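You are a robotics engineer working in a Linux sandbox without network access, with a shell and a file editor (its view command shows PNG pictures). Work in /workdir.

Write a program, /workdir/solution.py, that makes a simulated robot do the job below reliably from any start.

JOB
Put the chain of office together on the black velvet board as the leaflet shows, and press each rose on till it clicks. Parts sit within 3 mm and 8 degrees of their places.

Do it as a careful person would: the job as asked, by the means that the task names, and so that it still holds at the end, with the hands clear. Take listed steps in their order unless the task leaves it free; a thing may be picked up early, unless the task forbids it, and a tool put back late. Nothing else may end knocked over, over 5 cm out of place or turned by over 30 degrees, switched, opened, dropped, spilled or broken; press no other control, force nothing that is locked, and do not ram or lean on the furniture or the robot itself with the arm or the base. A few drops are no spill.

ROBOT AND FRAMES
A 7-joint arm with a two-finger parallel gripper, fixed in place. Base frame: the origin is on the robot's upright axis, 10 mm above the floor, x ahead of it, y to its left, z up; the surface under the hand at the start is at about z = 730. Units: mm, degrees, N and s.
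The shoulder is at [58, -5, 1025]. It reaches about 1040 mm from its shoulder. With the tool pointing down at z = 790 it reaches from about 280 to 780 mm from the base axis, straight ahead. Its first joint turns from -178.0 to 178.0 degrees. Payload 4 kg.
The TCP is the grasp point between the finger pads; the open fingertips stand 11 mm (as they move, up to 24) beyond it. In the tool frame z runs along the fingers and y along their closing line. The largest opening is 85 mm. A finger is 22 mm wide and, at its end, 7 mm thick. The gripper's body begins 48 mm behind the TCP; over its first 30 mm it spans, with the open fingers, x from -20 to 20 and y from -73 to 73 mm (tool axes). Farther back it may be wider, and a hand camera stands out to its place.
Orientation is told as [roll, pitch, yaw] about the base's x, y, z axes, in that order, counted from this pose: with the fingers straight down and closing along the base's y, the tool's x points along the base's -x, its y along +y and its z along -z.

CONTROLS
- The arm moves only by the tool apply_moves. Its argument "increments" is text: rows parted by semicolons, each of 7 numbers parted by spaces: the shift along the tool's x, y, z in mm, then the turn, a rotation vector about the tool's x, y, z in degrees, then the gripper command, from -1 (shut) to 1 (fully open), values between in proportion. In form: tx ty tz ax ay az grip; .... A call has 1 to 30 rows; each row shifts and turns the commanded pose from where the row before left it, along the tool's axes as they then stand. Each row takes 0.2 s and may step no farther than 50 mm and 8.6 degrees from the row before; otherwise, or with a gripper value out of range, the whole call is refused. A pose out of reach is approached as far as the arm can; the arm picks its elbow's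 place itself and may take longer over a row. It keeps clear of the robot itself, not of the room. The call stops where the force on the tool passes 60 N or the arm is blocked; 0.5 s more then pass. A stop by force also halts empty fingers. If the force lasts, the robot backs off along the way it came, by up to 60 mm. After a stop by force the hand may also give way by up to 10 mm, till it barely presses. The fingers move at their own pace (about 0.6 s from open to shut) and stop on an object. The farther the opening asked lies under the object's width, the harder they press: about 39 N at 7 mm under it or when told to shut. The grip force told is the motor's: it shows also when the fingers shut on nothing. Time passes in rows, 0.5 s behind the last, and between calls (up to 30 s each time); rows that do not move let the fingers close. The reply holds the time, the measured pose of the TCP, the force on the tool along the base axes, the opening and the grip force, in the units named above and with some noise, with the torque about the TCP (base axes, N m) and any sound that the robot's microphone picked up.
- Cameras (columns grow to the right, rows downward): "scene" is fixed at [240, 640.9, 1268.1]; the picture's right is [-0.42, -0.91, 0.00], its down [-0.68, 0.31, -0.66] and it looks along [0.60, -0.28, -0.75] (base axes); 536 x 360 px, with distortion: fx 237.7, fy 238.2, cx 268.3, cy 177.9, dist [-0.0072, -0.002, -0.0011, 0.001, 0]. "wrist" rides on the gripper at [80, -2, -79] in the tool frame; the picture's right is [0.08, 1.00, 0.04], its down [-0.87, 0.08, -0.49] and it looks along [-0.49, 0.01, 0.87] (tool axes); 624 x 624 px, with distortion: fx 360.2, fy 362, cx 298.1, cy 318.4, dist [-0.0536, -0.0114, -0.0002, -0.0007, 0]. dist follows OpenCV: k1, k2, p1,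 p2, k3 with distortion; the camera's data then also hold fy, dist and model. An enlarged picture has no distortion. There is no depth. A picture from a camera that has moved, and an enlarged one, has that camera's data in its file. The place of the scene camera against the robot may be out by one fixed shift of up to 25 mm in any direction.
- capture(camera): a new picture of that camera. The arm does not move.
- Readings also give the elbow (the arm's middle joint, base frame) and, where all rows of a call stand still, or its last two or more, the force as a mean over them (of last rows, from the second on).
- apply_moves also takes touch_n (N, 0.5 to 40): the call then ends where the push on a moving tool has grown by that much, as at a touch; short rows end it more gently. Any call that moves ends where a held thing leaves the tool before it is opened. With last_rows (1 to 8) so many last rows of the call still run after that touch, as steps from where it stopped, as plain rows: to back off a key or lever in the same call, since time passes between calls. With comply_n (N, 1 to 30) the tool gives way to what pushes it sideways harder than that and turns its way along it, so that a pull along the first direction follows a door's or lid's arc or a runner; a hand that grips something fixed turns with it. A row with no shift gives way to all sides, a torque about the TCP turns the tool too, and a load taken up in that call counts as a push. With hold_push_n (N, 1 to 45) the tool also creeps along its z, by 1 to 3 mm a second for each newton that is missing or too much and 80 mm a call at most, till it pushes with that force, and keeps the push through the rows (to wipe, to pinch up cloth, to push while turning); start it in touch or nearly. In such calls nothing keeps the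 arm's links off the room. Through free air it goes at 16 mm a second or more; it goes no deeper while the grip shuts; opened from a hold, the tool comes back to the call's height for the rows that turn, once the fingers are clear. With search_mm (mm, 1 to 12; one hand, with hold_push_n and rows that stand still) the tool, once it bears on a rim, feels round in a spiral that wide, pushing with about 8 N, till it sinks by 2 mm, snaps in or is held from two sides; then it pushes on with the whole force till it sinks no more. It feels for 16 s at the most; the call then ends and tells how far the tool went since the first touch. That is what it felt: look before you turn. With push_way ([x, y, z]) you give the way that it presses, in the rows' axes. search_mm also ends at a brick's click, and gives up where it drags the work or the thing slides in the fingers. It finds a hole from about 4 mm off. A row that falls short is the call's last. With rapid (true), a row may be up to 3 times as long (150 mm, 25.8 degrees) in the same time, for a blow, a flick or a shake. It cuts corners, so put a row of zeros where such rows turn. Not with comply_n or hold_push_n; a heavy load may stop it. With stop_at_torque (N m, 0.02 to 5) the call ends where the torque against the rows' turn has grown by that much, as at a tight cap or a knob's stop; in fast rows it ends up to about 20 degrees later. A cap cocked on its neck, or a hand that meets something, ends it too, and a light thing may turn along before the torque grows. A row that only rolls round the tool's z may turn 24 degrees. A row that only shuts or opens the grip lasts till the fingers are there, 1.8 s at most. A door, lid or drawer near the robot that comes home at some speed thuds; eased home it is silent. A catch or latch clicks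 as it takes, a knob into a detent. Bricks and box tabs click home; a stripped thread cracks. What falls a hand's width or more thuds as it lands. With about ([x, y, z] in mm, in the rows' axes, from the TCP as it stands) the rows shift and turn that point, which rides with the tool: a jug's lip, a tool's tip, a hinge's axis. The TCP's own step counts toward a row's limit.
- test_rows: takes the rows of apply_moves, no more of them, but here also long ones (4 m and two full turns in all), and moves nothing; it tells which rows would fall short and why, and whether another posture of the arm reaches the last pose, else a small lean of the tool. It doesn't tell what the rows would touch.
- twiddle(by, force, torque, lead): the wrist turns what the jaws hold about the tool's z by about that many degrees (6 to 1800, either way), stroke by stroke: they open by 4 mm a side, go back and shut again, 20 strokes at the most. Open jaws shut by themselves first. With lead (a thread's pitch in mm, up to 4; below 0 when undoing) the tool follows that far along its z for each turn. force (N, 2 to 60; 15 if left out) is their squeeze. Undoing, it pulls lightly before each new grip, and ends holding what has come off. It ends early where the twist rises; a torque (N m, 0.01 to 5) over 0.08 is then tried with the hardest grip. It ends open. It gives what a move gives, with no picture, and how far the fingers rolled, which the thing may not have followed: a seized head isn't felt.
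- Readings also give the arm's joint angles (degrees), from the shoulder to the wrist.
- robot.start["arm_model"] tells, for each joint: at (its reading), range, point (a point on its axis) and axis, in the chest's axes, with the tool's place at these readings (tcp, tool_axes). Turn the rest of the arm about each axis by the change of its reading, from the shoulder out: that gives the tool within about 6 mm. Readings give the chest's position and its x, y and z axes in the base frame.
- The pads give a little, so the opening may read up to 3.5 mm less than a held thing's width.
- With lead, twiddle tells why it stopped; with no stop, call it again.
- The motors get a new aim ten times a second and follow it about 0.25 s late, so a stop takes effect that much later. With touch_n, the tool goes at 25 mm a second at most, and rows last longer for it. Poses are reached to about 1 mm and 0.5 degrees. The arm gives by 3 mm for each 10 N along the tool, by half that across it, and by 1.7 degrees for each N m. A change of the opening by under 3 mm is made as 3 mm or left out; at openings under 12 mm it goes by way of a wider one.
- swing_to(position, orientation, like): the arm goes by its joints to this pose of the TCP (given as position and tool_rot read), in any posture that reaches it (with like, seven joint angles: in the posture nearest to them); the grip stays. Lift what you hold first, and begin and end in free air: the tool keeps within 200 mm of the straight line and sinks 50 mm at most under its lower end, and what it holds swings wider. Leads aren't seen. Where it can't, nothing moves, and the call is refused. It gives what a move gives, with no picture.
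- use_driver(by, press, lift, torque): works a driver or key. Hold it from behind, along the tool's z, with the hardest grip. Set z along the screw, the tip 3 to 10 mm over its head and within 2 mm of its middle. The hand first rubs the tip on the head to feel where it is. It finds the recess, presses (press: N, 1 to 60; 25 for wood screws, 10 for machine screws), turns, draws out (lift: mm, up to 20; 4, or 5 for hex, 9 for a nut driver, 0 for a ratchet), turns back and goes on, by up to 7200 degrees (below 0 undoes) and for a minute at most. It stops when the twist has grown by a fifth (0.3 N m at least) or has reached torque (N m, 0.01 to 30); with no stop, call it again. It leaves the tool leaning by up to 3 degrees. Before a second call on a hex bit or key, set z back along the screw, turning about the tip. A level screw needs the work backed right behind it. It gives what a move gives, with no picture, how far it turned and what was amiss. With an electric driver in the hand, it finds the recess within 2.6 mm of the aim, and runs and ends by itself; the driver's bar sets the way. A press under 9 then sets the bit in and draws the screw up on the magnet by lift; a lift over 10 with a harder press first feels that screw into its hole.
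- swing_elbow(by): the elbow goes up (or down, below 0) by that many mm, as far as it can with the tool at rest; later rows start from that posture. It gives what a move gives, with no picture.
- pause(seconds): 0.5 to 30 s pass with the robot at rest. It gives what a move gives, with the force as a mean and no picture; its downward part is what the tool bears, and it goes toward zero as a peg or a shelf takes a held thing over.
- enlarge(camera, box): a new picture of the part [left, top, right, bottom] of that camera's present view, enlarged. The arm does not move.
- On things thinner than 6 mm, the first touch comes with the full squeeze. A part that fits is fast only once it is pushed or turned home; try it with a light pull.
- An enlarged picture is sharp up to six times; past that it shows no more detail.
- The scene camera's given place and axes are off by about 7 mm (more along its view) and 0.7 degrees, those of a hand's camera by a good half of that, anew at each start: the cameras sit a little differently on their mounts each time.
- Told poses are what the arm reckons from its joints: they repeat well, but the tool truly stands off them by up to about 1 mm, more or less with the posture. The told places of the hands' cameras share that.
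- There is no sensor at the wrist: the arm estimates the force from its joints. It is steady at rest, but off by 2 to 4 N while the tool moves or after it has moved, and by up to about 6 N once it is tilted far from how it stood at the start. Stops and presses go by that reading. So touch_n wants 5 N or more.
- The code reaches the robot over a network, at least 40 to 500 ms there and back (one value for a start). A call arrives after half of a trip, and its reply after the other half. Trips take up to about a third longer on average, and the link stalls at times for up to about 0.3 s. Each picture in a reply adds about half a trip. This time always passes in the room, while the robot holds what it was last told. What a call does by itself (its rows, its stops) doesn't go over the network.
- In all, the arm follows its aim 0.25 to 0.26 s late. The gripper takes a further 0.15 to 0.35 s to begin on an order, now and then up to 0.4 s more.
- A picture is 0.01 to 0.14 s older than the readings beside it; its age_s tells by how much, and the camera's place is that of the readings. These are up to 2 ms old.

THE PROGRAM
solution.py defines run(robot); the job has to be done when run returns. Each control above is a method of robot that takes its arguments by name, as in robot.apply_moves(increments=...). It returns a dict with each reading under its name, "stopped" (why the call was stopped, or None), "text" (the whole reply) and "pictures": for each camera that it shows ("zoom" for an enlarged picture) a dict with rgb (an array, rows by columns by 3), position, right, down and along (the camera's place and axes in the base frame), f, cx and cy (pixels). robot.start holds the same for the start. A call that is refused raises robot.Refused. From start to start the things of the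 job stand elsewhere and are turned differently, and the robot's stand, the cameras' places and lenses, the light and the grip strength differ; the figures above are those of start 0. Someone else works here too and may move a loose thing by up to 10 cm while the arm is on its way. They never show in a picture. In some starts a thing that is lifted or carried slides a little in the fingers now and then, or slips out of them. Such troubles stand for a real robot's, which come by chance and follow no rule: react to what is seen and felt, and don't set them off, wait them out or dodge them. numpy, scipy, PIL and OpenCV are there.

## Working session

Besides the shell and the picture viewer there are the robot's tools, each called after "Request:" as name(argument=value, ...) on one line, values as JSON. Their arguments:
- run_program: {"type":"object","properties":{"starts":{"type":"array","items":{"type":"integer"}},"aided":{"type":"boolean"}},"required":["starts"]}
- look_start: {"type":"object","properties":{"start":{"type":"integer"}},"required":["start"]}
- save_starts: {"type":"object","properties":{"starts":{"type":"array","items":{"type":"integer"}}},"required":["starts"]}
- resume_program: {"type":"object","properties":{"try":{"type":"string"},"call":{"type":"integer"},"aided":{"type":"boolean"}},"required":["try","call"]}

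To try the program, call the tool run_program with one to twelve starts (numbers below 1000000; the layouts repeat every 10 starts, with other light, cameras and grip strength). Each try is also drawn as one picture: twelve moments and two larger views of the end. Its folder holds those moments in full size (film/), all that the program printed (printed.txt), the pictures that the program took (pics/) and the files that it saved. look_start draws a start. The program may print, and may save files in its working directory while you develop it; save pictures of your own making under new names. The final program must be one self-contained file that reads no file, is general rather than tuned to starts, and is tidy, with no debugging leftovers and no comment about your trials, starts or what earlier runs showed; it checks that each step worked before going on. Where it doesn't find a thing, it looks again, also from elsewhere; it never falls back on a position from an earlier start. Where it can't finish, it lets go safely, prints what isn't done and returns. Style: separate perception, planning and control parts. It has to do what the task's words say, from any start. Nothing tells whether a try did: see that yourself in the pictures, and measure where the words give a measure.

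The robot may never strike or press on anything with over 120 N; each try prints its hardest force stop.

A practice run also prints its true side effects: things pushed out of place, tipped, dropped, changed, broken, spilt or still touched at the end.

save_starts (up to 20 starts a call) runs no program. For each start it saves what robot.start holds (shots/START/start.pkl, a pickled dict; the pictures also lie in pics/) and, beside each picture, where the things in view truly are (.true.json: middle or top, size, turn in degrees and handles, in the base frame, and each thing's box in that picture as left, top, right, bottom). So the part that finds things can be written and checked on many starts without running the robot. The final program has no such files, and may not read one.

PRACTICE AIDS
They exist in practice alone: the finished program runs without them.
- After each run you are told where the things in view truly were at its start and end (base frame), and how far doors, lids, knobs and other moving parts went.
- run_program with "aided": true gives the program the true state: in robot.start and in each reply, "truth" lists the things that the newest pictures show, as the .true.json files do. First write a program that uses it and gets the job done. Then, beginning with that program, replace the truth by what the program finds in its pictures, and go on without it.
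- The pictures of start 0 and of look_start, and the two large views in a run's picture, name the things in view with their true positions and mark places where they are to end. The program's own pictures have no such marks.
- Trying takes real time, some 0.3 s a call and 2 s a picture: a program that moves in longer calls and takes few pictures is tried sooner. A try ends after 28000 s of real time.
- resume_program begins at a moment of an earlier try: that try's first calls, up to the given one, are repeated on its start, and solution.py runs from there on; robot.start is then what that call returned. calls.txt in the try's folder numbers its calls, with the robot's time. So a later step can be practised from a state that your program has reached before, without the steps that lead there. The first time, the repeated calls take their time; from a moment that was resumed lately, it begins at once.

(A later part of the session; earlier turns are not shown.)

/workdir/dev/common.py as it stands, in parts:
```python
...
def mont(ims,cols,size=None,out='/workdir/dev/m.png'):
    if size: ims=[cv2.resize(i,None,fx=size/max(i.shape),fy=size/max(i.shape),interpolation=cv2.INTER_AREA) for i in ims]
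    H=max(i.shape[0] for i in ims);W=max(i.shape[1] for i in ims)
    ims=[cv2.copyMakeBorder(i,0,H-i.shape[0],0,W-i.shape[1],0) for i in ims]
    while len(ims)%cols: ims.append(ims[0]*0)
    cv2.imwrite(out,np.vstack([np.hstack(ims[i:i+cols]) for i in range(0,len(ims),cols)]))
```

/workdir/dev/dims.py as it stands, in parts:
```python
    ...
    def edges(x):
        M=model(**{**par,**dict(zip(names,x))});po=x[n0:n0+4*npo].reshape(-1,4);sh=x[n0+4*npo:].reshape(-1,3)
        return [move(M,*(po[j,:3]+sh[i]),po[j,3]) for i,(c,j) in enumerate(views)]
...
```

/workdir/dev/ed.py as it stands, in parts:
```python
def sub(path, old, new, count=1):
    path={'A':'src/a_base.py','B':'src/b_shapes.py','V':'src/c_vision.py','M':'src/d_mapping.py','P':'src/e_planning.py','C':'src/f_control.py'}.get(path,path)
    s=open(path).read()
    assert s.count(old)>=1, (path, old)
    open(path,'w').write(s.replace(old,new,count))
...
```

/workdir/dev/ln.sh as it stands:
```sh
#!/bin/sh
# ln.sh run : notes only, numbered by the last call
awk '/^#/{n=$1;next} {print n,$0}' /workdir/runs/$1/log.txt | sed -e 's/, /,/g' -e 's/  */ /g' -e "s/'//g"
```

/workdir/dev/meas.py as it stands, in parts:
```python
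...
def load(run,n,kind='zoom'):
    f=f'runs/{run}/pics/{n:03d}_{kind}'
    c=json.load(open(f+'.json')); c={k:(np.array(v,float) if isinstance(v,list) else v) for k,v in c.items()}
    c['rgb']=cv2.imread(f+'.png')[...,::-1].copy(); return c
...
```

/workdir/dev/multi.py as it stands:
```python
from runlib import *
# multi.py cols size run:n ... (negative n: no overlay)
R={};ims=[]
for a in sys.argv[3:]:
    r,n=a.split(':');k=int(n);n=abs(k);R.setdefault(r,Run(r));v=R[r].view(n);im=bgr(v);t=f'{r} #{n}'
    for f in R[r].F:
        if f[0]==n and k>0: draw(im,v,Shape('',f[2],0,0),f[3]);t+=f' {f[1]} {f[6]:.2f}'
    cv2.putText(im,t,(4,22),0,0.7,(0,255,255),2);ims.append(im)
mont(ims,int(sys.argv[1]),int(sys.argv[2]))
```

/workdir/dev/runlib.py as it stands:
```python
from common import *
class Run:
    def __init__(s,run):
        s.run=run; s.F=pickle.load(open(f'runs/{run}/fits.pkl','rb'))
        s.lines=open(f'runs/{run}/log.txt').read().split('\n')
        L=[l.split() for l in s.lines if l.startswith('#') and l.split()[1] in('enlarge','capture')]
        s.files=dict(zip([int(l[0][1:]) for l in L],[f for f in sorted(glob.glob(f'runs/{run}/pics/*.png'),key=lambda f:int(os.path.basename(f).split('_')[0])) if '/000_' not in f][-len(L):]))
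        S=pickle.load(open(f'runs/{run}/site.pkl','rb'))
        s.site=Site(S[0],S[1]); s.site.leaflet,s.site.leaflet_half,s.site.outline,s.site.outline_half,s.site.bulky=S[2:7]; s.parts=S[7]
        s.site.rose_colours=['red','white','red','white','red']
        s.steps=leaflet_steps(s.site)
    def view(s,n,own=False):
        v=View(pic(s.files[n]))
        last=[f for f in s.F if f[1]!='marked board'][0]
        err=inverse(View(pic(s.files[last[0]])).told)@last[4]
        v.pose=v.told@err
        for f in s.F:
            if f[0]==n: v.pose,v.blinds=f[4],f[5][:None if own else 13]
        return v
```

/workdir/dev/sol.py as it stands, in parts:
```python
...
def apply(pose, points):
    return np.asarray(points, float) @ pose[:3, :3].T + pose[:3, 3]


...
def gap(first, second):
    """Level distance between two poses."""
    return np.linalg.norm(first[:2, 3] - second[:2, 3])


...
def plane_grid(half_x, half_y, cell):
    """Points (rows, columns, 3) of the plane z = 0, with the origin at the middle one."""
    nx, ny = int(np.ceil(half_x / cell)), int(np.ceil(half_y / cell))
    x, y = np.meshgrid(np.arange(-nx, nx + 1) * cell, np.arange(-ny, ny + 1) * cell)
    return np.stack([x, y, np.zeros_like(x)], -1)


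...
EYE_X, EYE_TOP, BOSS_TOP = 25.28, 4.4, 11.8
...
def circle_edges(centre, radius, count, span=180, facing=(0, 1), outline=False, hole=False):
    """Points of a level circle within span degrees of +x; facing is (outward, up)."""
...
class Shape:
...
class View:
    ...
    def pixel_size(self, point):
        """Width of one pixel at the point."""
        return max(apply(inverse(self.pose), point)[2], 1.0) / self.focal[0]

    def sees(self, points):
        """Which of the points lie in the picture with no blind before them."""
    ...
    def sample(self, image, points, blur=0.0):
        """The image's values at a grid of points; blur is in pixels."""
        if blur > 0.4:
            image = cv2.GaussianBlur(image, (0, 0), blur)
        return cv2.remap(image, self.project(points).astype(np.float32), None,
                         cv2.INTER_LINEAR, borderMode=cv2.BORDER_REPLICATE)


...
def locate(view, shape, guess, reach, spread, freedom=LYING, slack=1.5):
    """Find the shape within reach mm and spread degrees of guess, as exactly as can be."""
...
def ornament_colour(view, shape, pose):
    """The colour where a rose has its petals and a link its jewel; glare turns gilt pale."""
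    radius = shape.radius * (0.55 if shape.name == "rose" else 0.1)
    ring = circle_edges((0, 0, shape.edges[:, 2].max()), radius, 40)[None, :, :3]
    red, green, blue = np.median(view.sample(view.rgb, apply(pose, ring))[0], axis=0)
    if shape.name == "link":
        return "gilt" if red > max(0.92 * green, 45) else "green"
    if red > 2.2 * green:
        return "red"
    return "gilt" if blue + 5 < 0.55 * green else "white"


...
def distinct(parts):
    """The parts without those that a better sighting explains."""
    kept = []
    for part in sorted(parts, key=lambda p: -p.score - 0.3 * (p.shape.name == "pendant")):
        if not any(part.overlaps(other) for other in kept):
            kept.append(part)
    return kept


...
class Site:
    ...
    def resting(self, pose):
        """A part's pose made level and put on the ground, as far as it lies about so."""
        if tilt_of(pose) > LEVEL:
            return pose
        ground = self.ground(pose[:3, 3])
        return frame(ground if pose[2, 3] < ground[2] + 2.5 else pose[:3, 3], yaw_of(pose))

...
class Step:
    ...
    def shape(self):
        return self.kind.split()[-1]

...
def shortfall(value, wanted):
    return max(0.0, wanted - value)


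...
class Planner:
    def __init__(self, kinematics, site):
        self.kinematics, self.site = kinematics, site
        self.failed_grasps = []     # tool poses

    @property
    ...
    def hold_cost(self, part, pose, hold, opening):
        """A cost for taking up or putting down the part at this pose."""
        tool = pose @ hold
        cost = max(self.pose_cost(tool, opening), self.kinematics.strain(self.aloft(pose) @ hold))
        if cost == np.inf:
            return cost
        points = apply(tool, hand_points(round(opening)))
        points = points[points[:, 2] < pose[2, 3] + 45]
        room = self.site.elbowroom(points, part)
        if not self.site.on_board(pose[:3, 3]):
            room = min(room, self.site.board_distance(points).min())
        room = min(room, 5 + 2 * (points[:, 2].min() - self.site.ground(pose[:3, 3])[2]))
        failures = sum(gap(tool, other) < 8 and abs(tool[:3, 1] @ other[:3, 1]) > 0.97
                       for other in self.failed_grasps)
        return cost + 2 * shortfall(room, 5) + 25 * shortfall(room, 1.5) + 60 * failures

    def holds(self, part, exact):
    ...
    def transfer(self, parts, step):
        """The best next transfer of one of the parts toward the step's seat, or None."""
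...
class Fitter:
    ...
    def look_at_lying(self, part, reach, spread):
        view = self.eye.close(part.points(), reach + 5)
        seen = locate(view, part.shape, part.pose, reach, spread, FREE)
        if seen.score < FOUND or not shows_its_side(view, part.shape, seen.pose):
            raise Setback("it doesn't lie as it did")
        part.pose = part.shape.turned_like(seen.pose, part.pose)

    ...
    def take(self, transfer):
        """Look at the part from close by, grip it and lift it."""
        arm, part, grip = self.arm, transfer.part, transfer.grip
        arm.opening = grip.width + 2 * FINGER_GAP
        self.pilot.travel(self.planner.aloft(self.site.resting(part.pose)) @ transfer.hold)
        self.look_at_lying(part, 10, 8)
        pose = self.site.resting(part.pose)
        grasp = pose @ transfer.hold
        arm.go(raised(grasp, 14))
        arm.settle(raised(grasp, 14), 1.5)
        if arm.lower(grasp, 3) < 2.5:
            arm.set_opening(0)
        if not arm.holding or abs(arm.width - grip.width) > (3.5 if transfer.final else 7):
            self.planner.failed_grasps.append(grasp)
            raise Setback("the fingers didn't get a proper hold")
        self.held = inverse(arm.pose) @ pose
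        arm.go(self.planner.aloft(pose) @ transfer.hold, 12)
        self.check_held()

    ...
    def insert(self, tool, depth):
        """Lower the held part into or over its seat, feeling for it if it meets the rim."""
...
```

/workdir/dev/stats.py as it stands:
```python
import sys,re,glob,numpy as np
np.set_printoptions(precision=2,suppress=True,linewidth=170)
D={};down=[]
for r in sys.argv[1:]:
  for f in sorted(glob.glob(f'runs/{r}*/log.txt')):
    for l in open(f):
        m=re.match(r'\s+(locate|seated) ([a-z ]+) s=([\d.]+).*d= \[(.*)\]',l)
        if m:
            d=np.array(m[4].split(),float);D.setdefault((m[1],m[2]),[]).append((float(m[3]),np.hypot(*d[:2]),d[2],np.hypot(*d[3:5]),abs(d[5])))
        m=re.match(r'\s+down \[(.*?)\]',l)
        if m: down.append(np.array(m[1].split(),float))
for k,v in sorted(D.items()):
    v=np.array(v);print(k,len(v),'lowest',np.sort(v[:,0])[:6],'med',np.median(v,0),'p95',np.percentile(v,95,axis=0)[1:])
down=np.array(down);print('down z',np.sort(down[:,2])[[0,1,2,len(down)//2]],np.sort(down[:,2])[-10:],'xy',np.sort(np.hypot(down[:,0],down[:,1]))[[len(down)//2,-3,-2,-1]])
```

View /workdir/dev/m.png

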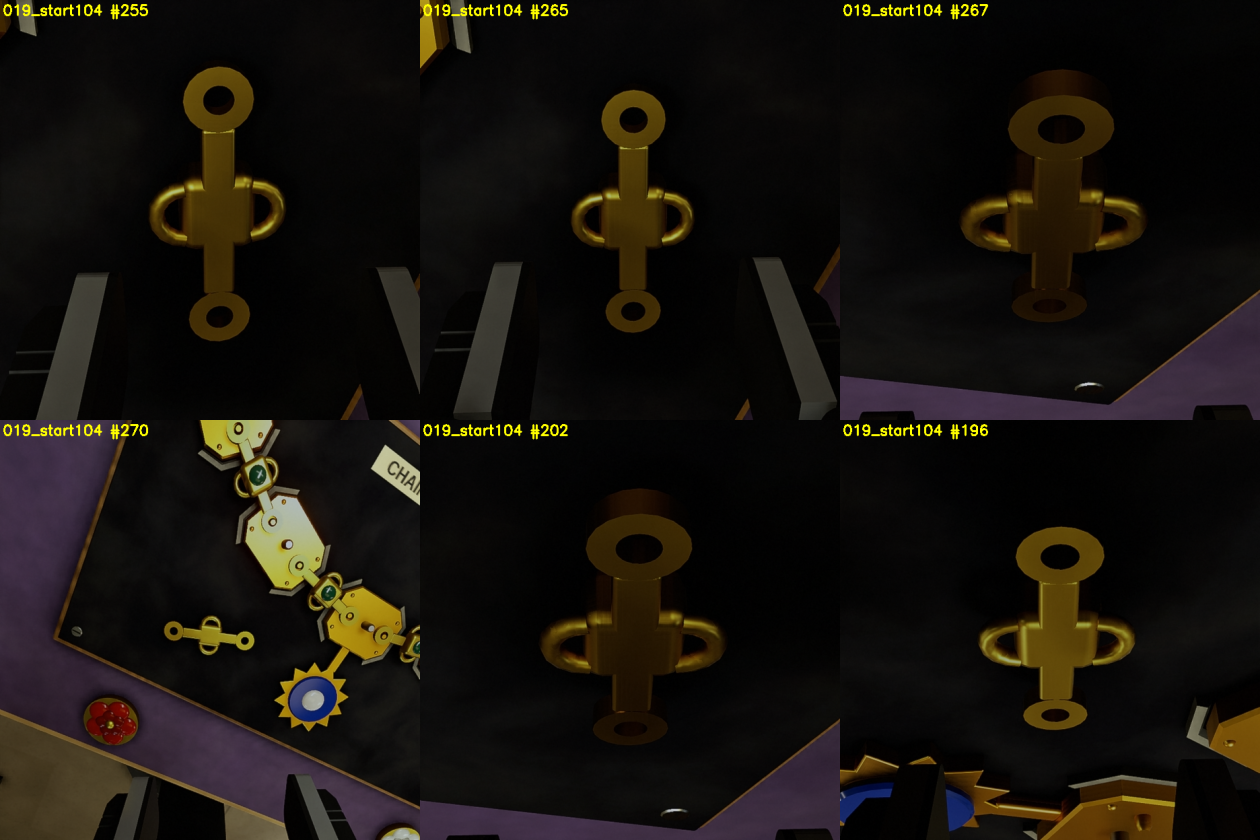

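```bash
cd /workdir && cat dev/debug.py | head -120; cat dev/common.py; cat dev/t15.py | head -50; ls runs | sed 's/_start.*//' | uniq -c
```

```text
# ---- development hooks ----
import time as _time, traceback as _tb, pickle as _pk
np.set_printoptions(precision=2, suppress=True, linewidth=200)
_W = {}; _L = [None]; _N = [0]; _T0 = _time.time(); _FITS = []
def note(*a):
    if _L[0]:
        _L[0].write("   " + " ".join(f"{x:.3f}" if isinstance(x, float) else str(x) for x in a) + "\n"); _L[0].flush()
_USUAL = {"stopped", "text", "time_s", "position", "tool_rot", "force", "moment", "grip_width", "grasp_force", "joint angles", "elbow", "chest position", "chest axes", "pictures", "truth", "taken", "joints allow a turn about the tool's z of"}
class _Proxy:
    def __init__(s, r): s._r = r; s.start = r.start; s.Refused = r.Refused
    def __getattr__(s, name):
        def call(**k):
            d = dict(k)
            if "increments" in d:
                R = np.array([[float(v) for v in r.split()] for r in d.pop("increments").split(";")])
                d = f"n={len(R)} d={R[:, :3].sum(0).round(1)} g={(R[-1, 6] + 1) * 42.5:.1f} {d or ''}"
            elif name == "swing_to": d = {a: np.round(b) for a, b in d.items()}
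            t0 = _time.time()
            try: r = getattr(s._r, name)(**k)
            except s.Refused as e:
                note("REFUSED", name, d, e); raise
            _N[0] += 1
            t = f"#{_N[0]} {name[:7]} {d}"; _W[name] = _W.get(name, 0) + _time.time() - t0
            if "position" in r:
                t += f" -> t={r['time_s']} p={r['position']} r={r['tool_rot']} F={r['force']} w={r['grip_width']}/{r['grasp_force']} q={np.round(r['joint angles']).astype(int).tolist()}"
            if r.get("stopped"): t += " STOP=" + r["stopped"].replace("stopped in ", "").replace("the force on the tool changed by as much as was asked", "TOUCH").split("; the commanded")[0]
            x = {a: b for a, b in r.items() if a not in _USUAL and "mean" not in a and "stopped in" not in a}
            if x: t += f" X={x}"
            _L[0].write(t + "\n"); _L[0].flush()
            return r
        return call
_locate = locate; _depth = [0]
def locate(view, shape, guess, *a, **k):
    r = _locate(view, shape, guess, *a, **k)
    if not _depth[0]:
        note("locate", shape.name, f"s={r.score:.2f}", r.pose[:3, 3], f"yaw={yaw_of(r.pose):.1f}", "d=", step_between(guess, r.pose))
        _FITS.append((_N[0], shape.name, shape.edges, r.pose, view.pose, view.blinds, r.score))
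    return r
_detect = detect_parts
def detect_parts(*a, **k):
    _depth[0] += 1
    try: r = _detect(*a, **k)
    finally: _depth[0] -= 1
    note("detect", [(p.kind, *p.pose[:3, 3].round().astype(int).tolist(), round(float(p.score), 2)) for p in distinct(r)])
    return r
_transfer = Planner.transfer
def _tr(self, parts, step, *a, **k):
    t0 = _time.time(); r = _transfer(self, parts, step, *a, **k)
    if r is None: note("PLAN", step, None)
    else: note("PLAN", step, f"cost={r.cost:.0f} final={r.final}{" TURN" * int(tilt_of(r.goal) > 90)} from={r.part.pose[:3, 3].round()} across={r.grip.across} cy={r.grip.centre_y:.0f} lean={np.degrees(np.arcsin(r.hold[2, 0])):.0f} twist={self.kinematics.twist(r.part.pose @ r.hold):.0f}->{self.kinematics.twist(r.goal @ r.hold):.0f} ({_time.time() - t0:.1f}s)")
    return r
Planner.transfer = _tr
_sb = Setback.__init__
def _sbi(self, *a):
    _sb(self, *a); note("SETBACK", *a)
Setback.__init__ = _sbi
_run = run
def run(robot):
    _L[0] = open("log.txt", "w")
    try: _run(_Proxy(robot))
    except Exception:
        note("CRASH", _tb.format_exc()); print(_tb.format_exc()[-600:])
    finally:
        note("END real", _time.time() - _T0, "cpu", _time.process_time(), {k: round(v) for k, v in _W.items()}); _pk.dump(_FITS, open("fits.pkl", "wb"))
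_cal = calibrate
def calibrate(s, h=None):
    r = _cal(s, h)
    if h is not None or len(s) == 7: note("calib", step_between(np.eye(4), r[0]), r[1][:3, 3], yaw_of(r[1]), r[2], "felt", h)
    return r
_dl = detect_leaning
def detect_leaning(*a, **k):
    _depth[0] += 1
    try: r = _dl(*a, **k)
    finally: _depth[0] -= 1
    note("leaning", [(p.kind + "^" * p.shape.overturned, *p.pose[:3, 3].round().astype(int).tolist(), round(tilt_of(p.pose)), round(float(p.score), 2)) for p in distinct(r)])
    return r
_np = Site.note_parts
def _np2(self, *a):
    _depth[0] += 1
    try: _np(self, *a)
    finally: _depth[0] -= 1
Site.note_parts = _np2
_st = Site.set_table
def _st2(self, *a):
    _st(self, *a); L = inverse(self.table) @ self.leaflet
    note("SITE", len(self.parts), sorted(p.kind[:3] for p in self.parts), "leaflet", L[:2, 3], yaw_of(L), self.leaflet_half, "table", self.outline_half, "bulky", self.bulky.round().tolist())
    _pk.dump((self.board, self.scale, self.leaflet, self.leaflet_half, self.outline, self.outline_half, self.bulky, [(p.kind, p.pose) for p in self.parts]), open("site.pkl", "wb"))
Site.set_table = _st2
_ls = locate_seated
def locate_seated(view, shape, guess):
    r = _ls(view, shape, guess)
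    note("seated", shape.name, f"s={r.score:.2f}", "d=", step_between(guess, r.pose))
    _FITS.append((_N[0], shape.name, shape.edges, r.pose, view.pose, view.blinds, r.score))
    return r
_lower = Arm.lower
def _lower2(self, target, stride, beyond=0.0):
    r = _lower(self, target, stride, beyond)
    if stride == 1.5: note("down", step_between(target, self.pose))
    return r
Arm.lower = _lower2
_lh = locate_held
def locate_held(view, shape, guess, line):
    _depth[0] += 1
    try: r = _lh(view, shape, guess, line)
    finally: _depth[0] -= 1
    note("locate", shape.name, f"s={r.score:.2f}", "held", "d=", step_between(guess, r.pose))
    _FITS.append((_N[0], shape.name, shape.edges, r.pose, view.pose, view.blinds, r.score))
    return r
_rc = read_rose_colours
def read_rose_colours(*a):
    r = _rc(*a); note("LEAFLET", r); return r
import sys,json,pickle,glob,time,os
import numpy as np,cv2
np.set_printoptions(precision=2,suppress=True,linewidth=170)
_src=''.join(open(f).read() for f in sorted(glob.glob('/workdir/src/[a-z]_*.py')))
open('/workdir/dev/sol.py','w').write(_src)
from sol import *
import sol
def pic(f):
    f=f.rsplit('.',1)[0] if f.endswith(('.png','.json')) else f
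    c=json.load(open(f+'.json')); c={k:(np.array(v,float) if isinstance(v,list) else v) for k,v in c.items()}
    c['rgb']=cv2.imread(f+'.png')[...,::-1].copy(); return c
def truth(s):
    th={}
    for c in ['scene','wrist']:
        for t in json.load(open(f'/workdir/shots/{s}/pics/000_{c}.true.json'))['things']:
            if 'size' in t: th[(t['name'],tuple(t['centre']))]=t
    return list(th.values())
KIND={'gilt back plate':'plate','pendant plate':'pendant','gilt link':'link','red enamel rose':'red rose','white enamel rose':'white rose'}
def draw(im,view,shape,pose,col=(255,255,0),r=8):
    E=placed_edges(pose,shape.edges);sh,fo,_,_=find_edges(view,E,2,False)
    for u,f in zip(view.project(E[sh,:3]),fo[sh]): cv2.circle(im,tuple((u*8).round().astype(int).tolist()),r,col if f else (0,0,255),-1,cv2.LINE_AA,3)
    return im
def bgr(view): return view.rgb[...,::-1].astype(np.uint8).copy()
def mont(ims,cols,size=None,out='/workdir/dev/m.png'):
    if size: ims=[cv2.resize(i,None,fx=size/max(i.shape),fy=size/max(i.shape),interpolation=cv2.INTER_AREA) for i in ims]
    H=max(i.shape[0] for i in ims);W=max(i.shape[1] for i in ims)
    ims=[cv2.copyMakeBorder(i,0,H-i.shape[0],0,W-i.shape[1],0) for i in ims]
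    while len(ims)%cols: ims.append(ims[0]*0)
    cv2.imwrite(out,np.vstack([np.hstack(ims[i:i+cols]) for i in range(0,len(ims),cols)]))
from runlib import *
R=Run('015_start42');sh=R.site.shapes['rose']
v=R.view(389);f=[f for f in R.F if f[0]==389 and f[1]=='rose'][0];tool=v.blinds[0][0]
g=nudged(f[3],-np.array([3.05,-5.,0.07,1.84,1.14,3.62]))
for dz in (0,3,6):
  for tip in (-16,-8,0,8,16):
    p=nudged(g,[0,0,-dz,*tip*tool[:3,1]]);s=locate(v,sh,p,8,16,HELD,2);s2=fit_edges(v,sh,s.pose,HELD,1)
    print(dz,tip,round(s.score,2),step_between(g,s.pose),round(s2.score,2),step_between(g,s2.pose))
      1 002
      1 003
      1 004
      1 005
      1 006
     10 007
      1 008
      1 009
      1 010
      4 011
      6 012
      4 014
      3 015
      2 016
      1 017
      4 018
     10 019
```

```bash
cd /workdir && cat > dev/t17.py <<'EOF'
from runlib import *
rows=[]
for d in sorted(glob.glob('runs/0*_start*')):
    r=os.path.basename(d)
    if int(r[:3])<7: continue
    try: R=Run(r)
    except Exception as e: print('skip',r,repr(e)[:60]); continue
    for f in R.F:
        if f[1] in('link','rose') and f[6]>0.55:
            try: v=R.view(f[0])
            except Exception as e: continue
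            sh=Shape(f[1],f[2],0,0)
            over=len(f[2])==len(R.site.shapes['overturned '+f[1]].edges)
            radius = sh.radius * (0.55 if sh.name == "rose" else 0.1)
            ring = circle_edges((0, 0, sh.edges[:, 2].max()), radius, 40)[None, :, :3]
            c=np.median(v.sample(v.rgb, apply(f[3], ring))[0], axis=0)
            rows.append((r,f[0],f[1],over,*c))
pickle.dump(rows,open('dev/cols.pkl','wb'))
print(len(rows))
EOF
time python dev/t17.py
cat > dev/t18.py <<'EOF'
import pickle,numpy as np
rows=pickle.load(open('/workdir/dev/cols.pkl','rb'))
L=[r for r in rows if r[2]=='link']
for over in (0,1):
    S=[r for r in L if r[3]==over]
    S.sort(key=lambda r:(r[4]-0.92*r[5])*(1 if over else -1))
    print(over,len(S))
    for r in S[:14]: print('  ',r[0],r[1],np.round(r[4:]))
S=[r for r in rows if r[2]=='rose' and r[3]]
for r in S: print(r[0],r[1],np.round(r[4:]))
S=[r for r in rows if r[2]=='rose' and not r[3] and r[4]<=2.2*r[5]]
S.sort(key=lambda r:(r[6]+5)/r[5])
print(len(S))
for r in S[:8]: print(r[0],r[1],np.round(r[4:]))
S.sort(key=lambda r:-r[4]/r[5])
for r in S[:4]: print(r[0],r[1],np.round(r[4:]))
S=[r for r in rows if r[2]=='rose' and not r[3] and r[4]>2.2*r[5]]
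S.sort(key=lambda r:r[4]/(r[5]+.1))
for r in S[:4]: print(r[0],r[1],np.round(r[4:]))
EOF
python dev/t18.py
```

```text
skip 007_start1 FileNotFoundError(2, 'No such file or directory')
skip 007_start10 FileNotFoundError(2, 'No such file or directory')
skip 007_start2 FileNotFoundError(2, 'No such file or directory')
skip 007_start3 FileNotFoundError(2, 'No such file or directory')
skip 007_start4 FileNotFoundError(2, 'No such file or directory')
skip 007_start5 FileNotFoundError(2, 'No such file or directory')
skip 007_start6 FileNotFoundError(2, 'No such file or directory')
skip 007_start7 FileNotFoundError(2, 'No such file or directory')
skip 007_start8 FileNotFoundError(2, 'No such file or directory')
skip 007_start9 FileNotFoundError(2, 'No such file or directory')
skip 008_start0 FileNotFoundError(2, 'No such file or directory')
skip 009_start0 FileNotFoundError(2, 'No such file or directory')
skip 012_start39 FileNotFoundError(2, 'No such file or directory')
1507
0 752
   015_start39 422 [212. 147.  31.]
   015_start39 458 [195. 137.  32.]
   015_start39 374 [194. 138.  31.]
   018_start45 312 [180. 124.   1.]
   015_start39 410 [165. 113.  25.]
   015_start39 293 [179. 128.  28.]
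   015_start39 398 [149.  98.  21.]
   015_start39 434 [97. 53. 13.]
   015_start16 319 [183. 147.   5.]
   015_start16 332 [216. 185.   6.]
   018_start16 294 [207. 178.  13.]
   015_start16 411 [210. 182.  11.]
   015_start16 358 [230. 203.  20.]
   015_start16 345 [123.  87.   0.]
1 30
   019_start104 327 [33. 19.  2.]
   019_start104 202 [35. 21.  2.]
   019_start104 347 [35. 20.  2.]
   019_start104 267 [35. 20.  2.]
   019_start104 307 [36. 21.  2.]
   019_start104 287 [38. 22.  2.]
   019_start104 186 [159. 153.  52.]
   019_start104 275 [58. 41.  4.]
   019_start104 335 [59. 41.  4.]
   019_start104 305 [60. 42.  4.]
   019_start104 315 [61. 43.  4.]
   019_start104 325 [66. 47.  4.]
   019_start104 295 [63. 44.  4.]
   019_start104 265 [69. 49.  5.]
016_start16 107 [111.  66.   0.]
016_start39 130 [215. 160.  42.]
016_start39 163 [196. 154.  49.]
017_start39 71 [196. 156.  51.]
292
015_start42 540 [163. 114.   3.]
015_start42 554 [192. 151.  11.]
015_start42 594 [185. 137.  10.]
015_start42 588 [178. 135.  10.]
015_start42 571 [201. 157.  12.]
015_start42 560 [183. 138.  11.]
015_start42 577 [183. 139.  14.]
015_start42 529 [245. 215.  51.]
015_start42 540 [163. 114.   3.]
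015_start42 594 [185. 137.  10.]
019_start109 339 [100.  75.  55.]
019_start101 295 [107.  81.  57.]
018_start42 391 [129.  19.   4.]
019_start108 319 [113.  17.   1.]
019_start102 282 [56.  8.  0.]
019_start100 231 [49.  7.  0.]
real	0m47.768s
user	0m44.044s
sys	0m2.998s
```

```bash
cd /workdir && cat > dev/t18.py <<'EOF'
import pickle,numpy as np
rows=pickle.load(open('/workdir/dev/cols.pkl','rb'))
L=[r for r in rows if r[2]=='link']
for name,f in (('r/g',lambda r:(r[4])/(r[5]+8)),('r/b',lambda r:(r[4])/(r[6]+8)),('r-b',lambda r:(r[4]-r[6])/(r[5]+10))):
    S=sorted(L,key=f); v=np.array([f(r) for r in S])
    print(name,np.percentile(v,[0,10,50,80,85,90,92,95,100]).round(2))
    n=sum(r[4]>r[5] and r[4]>r[6]+15 for r in L)
    for r in S[-n-7:-n+5]: print('  ',r[0],r[1],r[3],np.round(r[4:]),round(f(r),2))
EOF
python dev/t18.py
```

```text
r/g [0.   0.06 0.15 0.21 0.23 0.28 0.32 1.2  1.61]
   012_start37 205 False [24. 70. 33.] 0.31
   019_start102 185 False [18. 49. 16.] 0.32
   019_start100 154 False [4. 3. 3.] 0.32
   011_start29 150 False [4. 5. 3.] 0.33
   019_start104 197 False [24. 51. 30.] 0.41
   018_start16 264 False [241. 251.  65.] 0.93
   018_start16 324 False [249. 254.  71.] 0.95
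   018_start16 317 False [255. 254.  59.] 0.97
   015_start39 484 False [252. 249. 129.] 0.98
   019_start104 186 True [159. 153.  52.] 0.99
   015_start39 471 False [240. 231.  98.] 1.0
   018_start16 331 False [244. 235.  45.] 1.0
r/b [1.000e-02 1.100e-01 2.200e-01 4.200e-01 4.700e-01 5.600e-01 7.300e-01
 4.970e+00 1.934e+01]
   015_start39 307 False [21. 60. 22.] 0.7
   019_start108 276 False [14. 37. 12.] 0.71
   011_start22 155 False [19. 63. 17.] 0.74
   019_start108 266 False [12. 33.  8.] 0.76
   019_start102 185 False [18. 49. 16.] 0.77
   015_start39 484 False [252. 249. 129.] 1.83
   015_start39 471 False [240. 231.  98.] 2.27
   019_start104 186 True [159. 153.  52.] 2.65
   018_start16 324 False [249. 254.  71.] 3.15
   018_start16 264 False [241. 251.  65.] 3.3
   019_start104 327 True [33. 19.  2.] 3.39
   019_start104 202 True [35. 21.  2.] 3.57
r-b [-0.44 -0.3  -0.09  0.03  0.05  0.07  0.1   1.08  1.53]
   019_start108 266 False [12. 33.  8.] 0.1
   019_start106 150 False [3. 4. 2.] 0.1
   018_start39 317 False [3. 3. 1.] 0.1
   019_start101 177 False [3. 2. 2.] 0.11
   011_start29 150 False [4. 5. 3.] 0.11
   015_start39 484 False [252. 249. 129.] 0.47
   015_start39 471 False [240. 231.  98.] 0.59
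   019_start104 186 True [159. 153.  52.] 0.66
   018_start16 324 False [249. 254.  71.] 0.67
   018_start16 264 False [241. 251.  65.] 0.68
   018_start16 317 False [255. 254.  59.] 0.74
   018_start16 331 False [244. 235.  45.] 0.81
```

```bash
cd /workdir && sh dev/ln.sh 019_start108 | grep -E "PLAN|SETBACK|leaning" | cut -c1-170; python dev/stats.py 019 2>&1 | tail -25 | cut -c1-200
```

```text
#52 PLAN pendant in nest 3 cost=95 final=False from=[257. 836. 735.] across=0 cy=0 lean=30 twist=-6->27 (1.1s)
#64 PLAN pendant in nest 3 cost=9 final=True from=[268. 460. 745.] across=0 cy=0 lean=0 twist=-153->-20 (0.1s)
#81 PLAN plate in nest 1 cost=0 final=True from=[181. 570. 733.] across=90 cy=0 lean=0 twist=-81->12 (0.1s)
#90 SETBACK it slipped out of the fingers
#101 PLAN plate in nest 1 cost=51 final=False from=[354. 578. 745.] across=90 cy=0 lean=0 twist=12->15 (0.4s)
#113 PLAN plate in nest 1 cost=0 final=True from=[266. 496. 745.] across=90 cy=0 lean=0 twist=15->12 (0.1s)
#129 PLAN plate in nest 2 cost=0 final=True from=[584. 52. 736.] across=90 cy=0 lean=0 twist=-122->39 (0.1s)
#145 PLAN plate in nest 4 cost=0 final=True from=[252. 305. 734.] across=90 cy=0 lean=0 twist=50->-78 (0.0s)
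#160 PLAN plate in nest 5 cost=5 final=True from=[731. 240. 735.] across=90 cy=0 lean=5 twist=43->-46 (0.0s)
#179 leaning []
#179 leaning []
#181 leaning []
#181 leaning []
#183 leaning []
#183 leaning []
#185 leaning []
#185 leaning []
#187 leaning []
#187 leaning []
#189 leaning [(link,530,228,735,4,0.72)]
#189 leaning [(link^,530,231,733,5,0.74)]
#201 PLAN link between plates 1 and 2 cost=0 final=True from=[531. 226. 735.] across=90 cy=0 lean=0 twist=-115->25 (0.1s)
#216 PLAN link between plates 2 and 3 cost=0 final=True from=[627. 138. 735.] across=90 cy=0 lean=0 twist=-45->54 (0.0s)
#233 PLAN link between plates 3 and 4 cost=0 final=True from=[571. -68. 735.] across=90 cy=0 lean=0 twist=17->-94 (0.0s)
#240 SETBACK it slipped out of the fingers
#246 PLAN link between plates 3 and 4 cost=0 final=True from=[399. 269. 747.] across=90 cy=0 lean=0 twist=-71->86 (0.0s)
#263 PLAN link between plates 4 and 5 cost=99 final=False from=[749. 366. 734.] across=90 cy=0 lean=-30 twist=-116->-117 (0.3s)
#276 PLAN link between plates 4 and 5 cost=0 final=True from=[402. 286. 745.] across=90 cy=0 lean=0 twist=-117->118 (0.0s)
#298 PLAN red rose on plate 1 cost=0 final=True from=[475. 168. 739.] across=18 cy=0 lean=0 twist=54->12 (0.1s)
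#316 PLAN red rose on plate 3 cost=12 final=True from=[508. 454. 736.] across=126 cy=0 lean=0 twist=147->-110 (0.1s)
#346 PLAN red rose on plate 5 cost=14 final=True from=[176. 749. 736.] across=162 cy=0 lean=10 twist=-5->98 (0.0s)
#373 PLAN white rose on plate 2 cost=0 final=True from=[263. 639. 735.] across=18 cy=0 lean=0 twist=17->39 (0.1s)
#401 PLAN white rose on plate 4 cost=2 final=True from=[597. 302. 736.] across=162 cy=0 lean=0 twist=-129->102 (0.0s)
('locate', 'link') 149 lowest [0.58 0.59 0.61 0.63 0.64 0.64] med [ 0.81  0.69 -0.27  0.33  0.1 ] p95 [1.53 1.59 2.46 0.72]
('locate', 'marked board') 100 lowest [0.62 0.62 0.63 0.65 0.65 0.66] med [0.92 0.56 0.24 0.26 0.03] p95 [4.27 3.28 0.45 0.22]
('locate', 'nest') 51 lowest [0.68 0.72 0.76 0.78 0.8  0.81] med [ 0.92  0.33 -0.14  0.02  0.04] p95 [0.61 0.21 0.05 0.16]
('locate', 'pegs') 40 lowest [0.53 0.54 0.54 0.55 0.56 0.6 ] med [ 0.68  0.42 -0.08  0.04  0.2 ] p95 [0.72 0.72 0.1  0.48]
('locate', 'pendant') 42 lowest [0.12 0.61 0.64 0.64 0.67 0.68] med [0.78 0.36 0.04 0.37 0.11] p95 [1.54 0.89 0.91 0.52]
('locate', 'plate') 138 lowest [0.74 0.76 0.77 0.79 0.82 0.82] med [ 0.92  0.45 -0.01  0.14  0.06] p95 [1.42 0.87 0.38 0.48]
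('locate', 'post') 45 lowest [0.64 0.67 0.7  0.71 0.71 0.72] med [0.79 0.45 0.12 0.03 0.17] p95 [0.72 0.65 0.07 0.68]
('locate', 'rose') 159 lowest [0.57 0.59 0.74 0.74 0.75 0.76] med [ 0.91  0.42 -0.03  0.16  0.06] p95 [2.57 0.42 0.74 2.12]
('seated', 'link') 94 lowest [0.1  0.11 0.16 0.2  0.7  0.71] med [ 0.82  0.7  -0.14  0.38  0.19] p95 [1.15 0.37 2.29 0.54]
('seated', 'pendant') 13 lowest [0.65 0.7  0.72 0.77 0.78 0.79] med [ 0.8   0.47 -0.13  0.39  0.22] p95 [0.89 0.35 0.6  0.98]
('seated', 'plate') 49 lowest [0.32 0.33 0.34 0.4  0.83 0.85] med [0.92 0.47 0.03 0.2  0.11] p95 [1.65 0.65 1.87 0.36]
('seated', 'rose') 90 lowest [0.78 0.79 0.81 0.83 0.84 0.84] med [ 0.93  0.41 -0.07  0.22  0.17] p95 [0.98 0.59 1.13 0.48]
down z [-0.78 -0.75 -0.59  0.3 ] [1.24 1.25 1.27 1.28 1.3  1.42 1.47 1.69 1.74 1.82] xy [0.47 1.14 1.15 1.34]
```

```bash
cd /workdir && sh dev/ln.sh 019_start108 | grep -E "detect|SITE" | cut -c1-330 | head -24; python dev/multi.py 2 620 019_start108:-189 019_start108:203
```

```text
#36 detect [(white rose,263,637,738,0.92),(plate,252,305,734,0.86),(plate,181,570,734,0.77)]
#38 detect [(pendant,257,836,735,0.8),(plate,181,570,733,0.87),(red rose,173,748,740,0.85),(white rose,261,640,738,0.84)]
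#41 detect [(pendant,258,835,734,0.78),(red rose,176,749,737,0.88)]
#44 detect [(white rose,596,303,738,0.91),(red rose,508,454,741,0.85)]
#46 detect [(white rose,600,299,740,0.9),(link,531,226,735,0.86),(link,749,366,734,0.81),(plate,731,240,735,0.8),(plate,585,53,736,0.71)]
#49 detect [(link,530,227,733,0.82),(link,627,138,735,0.81),(plate,584,52,736,0.77),(red rose,473,169,736,0.73)]
#52 detect [(red rose,471,172,740,0.86),(link,529,227,735,0.85),(plate,252,304,735,0.83),(white rose,595,300,738,0.78)]
#52 SITE 13 [lin,lin,lin,pen,pla,pla,pla,pla,red,red,red,whi,whi] leaflet [-29.04 182.96] -2.000 209.152 table [588. 288.] bulky [[353.0,979.0,62.0,793.0]]
#101 detect [(white rose,264,639,735,0.92),(plate,373,418,748,0.77),(plate,354,578,745,0.77)]
#179 detect []
#181 detect [(white rose,263,639,735,0.96),(plate,346,489,746,0.84),(plate,350,567,746,0.79)]
#183 detect [(pendant,373,416,745,0.74)]
#185 detect [(pendant,374,416,746,0.72),(red rose,508,454,736,0.87),(plate,346,489,745,0.84),(plate,428,362,747,0.84)]
#187 detect [(red rose,472,172,736,0.73)]
#189 detect [(white rose,597,302,736,0.98),(plate,501,332,746,0.87),(red rose,474,173,737,0.86),(plate,430,360,747,0.77),(link,530,227,734,0.77)]
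#191 detect [(pendant,373,417,746,0.79),(plate,345,489,746,0.79),(plate,349,567,748,0.77),(white rose,262,638,737,0.7)]
#193 detect [(white rose,261,641,739,0.89),(red rose,173,749,740,0.86)]
#195 detect [(red rose,176,749,736,0.92)]
#197 detect [(pendant,375,416,746,0.67),(red rose,509,455,739,0.86),(plate,429,362,748,0.8),(plate,346,488,745,0.8),(plate,352,566,748,0.79),(plate,501,334,748,0.77)]
#199 detect [(white rose,601,300,739,0.9),(link,628,139,735,0.81),(link,748,367,733,0.79)]
#201 detect [(red rose,475,168,739,0.86),(link,571,-68,735,0.78),(link,626,138,735,0.78)]
#243 detect [(pendant,373,415,746,0.78),(plate,499,332,747,0.83),(plate,427,360,748,0.79),(link,399,269,747,0.77),(red rose,472,173,737,0.67)]
```

View /workdir/dev/m.png

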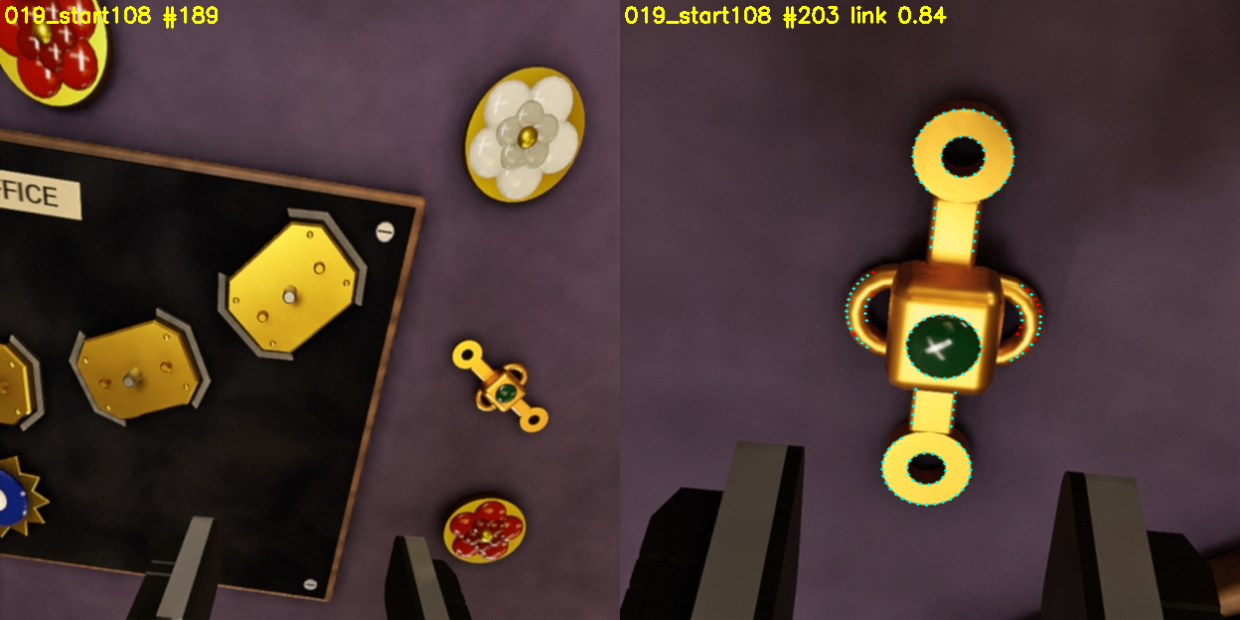

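```bash
cd /workdir && cat > dev/t18.py <<'EOF'
import pickle,numpy as np
rows=pickle.load(open('/workdir/dev/cols.pkl','rb'))
S=[r for r in rows if r[2]=='rose' and r[4]<=2.2*r[5]]
S.sort(key=lambda r:(r[6]+5)/r[5])
print([(np.round(r[4:]).astype(int).tolist(),round(float((r[6]+5)/r[5]),2)) for r in S[12:30]])
EOF
python dev/t18.py; cat dev/ed.py; cat build.sh
```

```text
[([102, 88, 55], 0.68), ([111, 97, 61], 0.69), ([107, 94, 60], 0.69), ([127, 115, 75], 0.7), ([124, 111, 73], 0.7), ([90, 79, 50], 0.7), ([112, 98, 64], 0.7), ([93, 80, 51], 0.7), ([128, 115, 76], 0.7), ([107, 89, 58], 0.71), ([104, 94, 62], 0.71), ([122, 100, 66], 0.71), ([98, 81, 53], 0.72), ([116, 94, 62], 0.72), ([123, 107, 71], 0.72), ([105, 92, 61], 0.72), ([139, 125, 85], 0.72), ([138, 125, 85], 0.72)]
def sub(path, old, new, count=1):
    path={'A':'src/a_base.py','B':'src/b_shapes.py','V':'src/c_vision.py','M':'src/d_mapping.py','P':'src/e_planning.py','C':'src/f_control.py'}.get(path,path)
    s=open(path).read()
    assert s.count(old)>=1, (path, old)
    open(path,'w').write(s.replace(old,new,count))
def between(path, a, b, new):
    path={'A':'src/a_base.py','B':'src/b_shapes.py','V':'src/c_vision.py','M':'src/d_mapping.py','P':'src/e_planning.py','C':'src/f_control.py'}.get(path,path)
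    s=open(path).read(); i=s.index(a); j=s.index(b,i) if b else len(s)
    open(path,'w').write(s[:i]+new+s[j:])
#!/bin/sh
# build.sh [final|faults]
cd /workdir; cat src/[a-z]_*.py > solution.py
[ "$1" = final ] || cat dev/debug.py >> solution.py
[ -f "dev/$1.py" ] && cat dev/$1.py >> solution.py
python -c "import ast;ast.parse(open('/workdir/solution.py').read())" && wc -l solution.py
```

```bash
cd /workdir && cat > dev/t18.py <<'EOF'
import pickle,numpy as np
rows=pickle.load(open('/workdir/dev/cols.pkl','rb'))
W=np.array([r[4:] for r in rows if r[2]=='rose' and r[4]<=2.2*r[5] and r[6]>0.5*r[5]])
G=np.array([r[4:] for r in rows if (r[2]=='rose' and r[4]<=2.2*r[5] and r[6]<0.5*r[5]) or (r[2]=='link' and r[4]>0.7*(r[5]+8))])
for lo in range(0,256,32):
    w=W[(W[:,1]>=lo)&(W[:,1]<lo+32)];g=G[(G[:,1]>=lo)&(G[:,1]<lo+32)]
    print(lo,len(w),(w[:,2]/w[:,1]).min(initial=9).round(2),len(g),(g[:,2]/g[:,1]).max(initial=0).round(2),(g[:,0]/g[:,1]).max(initial=0).round(2))
EOF
python dev/t18.py
```

```text
0 0 9.0 7 0.23 1.83
32 8 0.66 19 0.24 1.86
64 48 0.62 7 0.22 1.67
96 60 0.64 6 0.22 1.55
128 34 0.71 17 0.34 1.44
160 50 0.74 3 0.07 1.17
192 55 0.77 7 0.24 1.14
224 29 0.82 6 0.52 1.04
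```

```bash
cd /workdir && python - <<'EOF'
import sys; sys.path.insert(0,'dev')
from ed import *
sub('V','''        return "gilt" if red > max(0.92 * green, 45) else "green"
    if red > 2.2 * green:
        return "red"
    return "gilt" if blue + 5 < 0.55 * green else "white"
''','''        return "gilt" if red > 0.7 * (green + 8) else "green"
    if red > 2.4 * green:
        return "red"
    return "gilt" if blue < green * (0.35 + green / 1000) else "white"
''')
sub('V','''    kept = []
    for part in sorted(parts, key=lambda p: -p.score - 0.3 * (p.shape.name == "pendant")):
''','''    def merit(part):
        return part.score + 0.3 * (part.shape.name == "pendant") - 0.1 * part.shape.overturned

    kept = []
    for part in sorted(parts, key=merit, reverse=True):
''')
sub('P','''        self.failed_grasps = []     # tool poses
''','''        self.failed_grasps = []     # as the tool's pose and the cost of trying that again
''')
sub('P','''        failures = sum(gap(tool, other) < 8 and abs(tool[:3, 1] @ other[:3, 1]) > 0.97
                       for other in self.failed_grasps)
        return cost + 2 * shortfall(room, 5) + 25 * shortfall(room, 1.5) + 60 * failures
''','''        cost += sum(penalty for other, penalty in self.failed_grasps
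                    if gap(tool, other) < 8 and abs(tool[:3, 1] @ other[:3, 1]) > 0.97)
        return cost + 2 * shortfall(room, 5) + 25 * shortfall(room, 1.5)
''')
sub('C','''        self.look_at_lying(part, 10, 8)
        pose = self.site.resting(part.pose)
''','''        try:
            self.look_at_lying(part, 10, 8)
        except Setback:
            self.planner.failed_grasps.append((part.pose @ transfer.hold, 30))
            raise
        pose = self.site.resting(part.pose)
''')
sub('C','self.planner.failed_grasps.append(grasp)','self.planner.failed_grasps.append((grasp, 60))')
EOF
cat > dev/t19.py <<'EOF'
from runlib import *
out=[]
_oc=sol.ornament_colour
for d in sorted(glob.glob('runs/019_start*')):
    R=Run(os.path.basename(d))
    ns=[];n=0
    for l in R.lines:
        if l.startswith('#'): n=int(l.split()[0][1:])
        if l.strip().startswith('detect'): ns.append(n)
    for n in ns[:7]:
        v=R.view(n)
        for kind,pose in R.parts:
            sh=R.site.shapes[kind.split()[-1]]
            if sh.name in('rose','link') and v.sees(apply(pose,sh.edges[:,:3])).all():
                s=locate(v,sh,pose,8,8)
                if s.score<0.6: continue
                radius = sh.radius * (0.55 if sh.name == "rose" else 0.1)
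                ring = circle_edges((0, 0, sh.edges[:, 2].max()), radius, 40)[None, :, :3]
                c=np.median(v.sample(v.rgb, apply(s.pose, ring))[0], axis=0)
                out.append((kind,c,ornament_colour(v,sh,s.pose),R.run,n))
import collections
print(collections.Counter((o[0],o[2]) for o in out))
print(sorted(round(float(o[1][0]/(o[1][1]+.1)),1) for o in out if o[0]=='red rose')[:8])
print(sorted(round(float(o[1][2]/(o[1][1]+.1)),2) for o in out if o[0]=='white rose')[:8])
print(sorted(round(float(o[1][0]/(o[1][1]+8)),2) for o in out if o[0]=='link')[-8:])
EOF
python dev/t19.py; ./build.sh
```

```text
Counter({('link', 'green'): 46, ('red rose', 'red'): 46, ('white rose', 'white'): 32, ('link', 'gilt'): 16})
[3.1, 3.2, 3.4, 3.5, 4.1, 4.4, 4.5, 4.6]
[0.81, 0.81, 0.82, 0.83, 0.83, 0.84, 0.84, 0.84]
[0.75, 0.77, 0.77, 0.8, 0.82, 0.82, 0.83, 0.87]
2028 solution.py
```

```bash
cd /workdir && cat > dev/t20.py <<'EOF'
from runlib import *
out=[]
for d in sorted(glob.glob('runs/019_start*')):
    R=Run(os.path.basename(d))
    ns=[];n=0
    for l in R.lines:
        if l.startswith('#'): n=int(l.split()[0][1:])
        if l.strip().startswith('detect'): ns.append(n)
    for n in ns:
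        v=R.view(n)
        for kind,pose in R.parts:
            sh=R.site.shapes[kind.split()[-1]]
            if sh.name=='link' and v.sees(apply(pose,sh.edges[:,:3])).all():
                s=locate(v,sh,pose,8,8)
                if s.score<0.6: continue
                ring = circle_edges((0, 0, sh.edges[:, 2].max()), sh.radius*.1, 40)[None, :, :3]
                c=np.median(v.sample(v.rgb, apply(s.pose, ring))[0], axis=0)
                eyes=np.vstack([circle_edges((x*EYE_X*R.site.scale,0,EYE_TOP),4.8,20) for x in(-1,1)])[None,:,:3]
                e=np.median(v.sample(v.rgb, apply(s.pose, eyes))[0], axis=0)
                im=v.sample(v.rgb,apply(s.pose,plane_grid(34,17,0.25)+(0,0,11.17)))[...,::-1].astype(np.uint8).copy()
                out.append((c[0]/(c[1]+8),c,e,np.linalg.norm(v.pose[:3,3]-pose[:3,3]),v.pixel_size(pose[:3,3]),R.run,n,im))
out.sort(key=lambda o:-o[0])
pickle.dump(out,open('dev/far.pkl','wb'))
for o in out[:12]+out[-4:]: print(round(o[0],2),o[1].round(),o[2].round(),round(o[3]),round(o[4],2),*o[5:7])
mont([o[-1] for o in out[:16]],4)
EOF
python dev/t20.py
```

```text
0.87 [62. 64. 19.] [228. 164.  48.] 501 0.87 019_start108 44
0.83 [60. 64. 16.] [200. 151.  41.] 506 0.89 019_start102 35
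0.82 [59. 63. 19.] [216. 182.  26.] 438 0.76 019_start109 45
0.82 [66. 73. 27.] [213. 145.  43.] 473 0.8 019_start108 197
0.82 [53. 56.  8.] [228. 171.  50.] 457 0.88 019_start108 46
0.8 [49. 53. 12.] [214. 167.  40.] 457 0.84 019_start102 45
0.77 [57. 66. 21.] [191. 132.  42.] 490 0.91 019_start108 46
0.77 [45. 51. 11.] [193. 135.  32.] 464 0.83 019_start102 45
0.75 [65. 79. 36.] [255. 244.  54.] 452 0.8 019_start100 49
0.75 [40. 46.  4.] [234. 195.  73.] 467 0.8 019_start108 46
0.75 [44. 51. 11.] [208. 148.  40.] 407 0.77 019_start108 199
0.74 [56. 67. 25.] [255. 251. 207.] 473 0.81 019_start108 49
0.25 [10. 32. 10.] [140. 126.  27.] 440 0.81 019_start104 48
0.25 [13. 44.  9.] [223. 131.  23.] 436 0.76 019_start101 49
0.21 [ 8. 30. 11.] [137. 118.  18.] 429 0.78 019_start104 48
0.12 [ 7. 48.  6.] [184.  98.   5.] 434 0.78 019_start105 37
```

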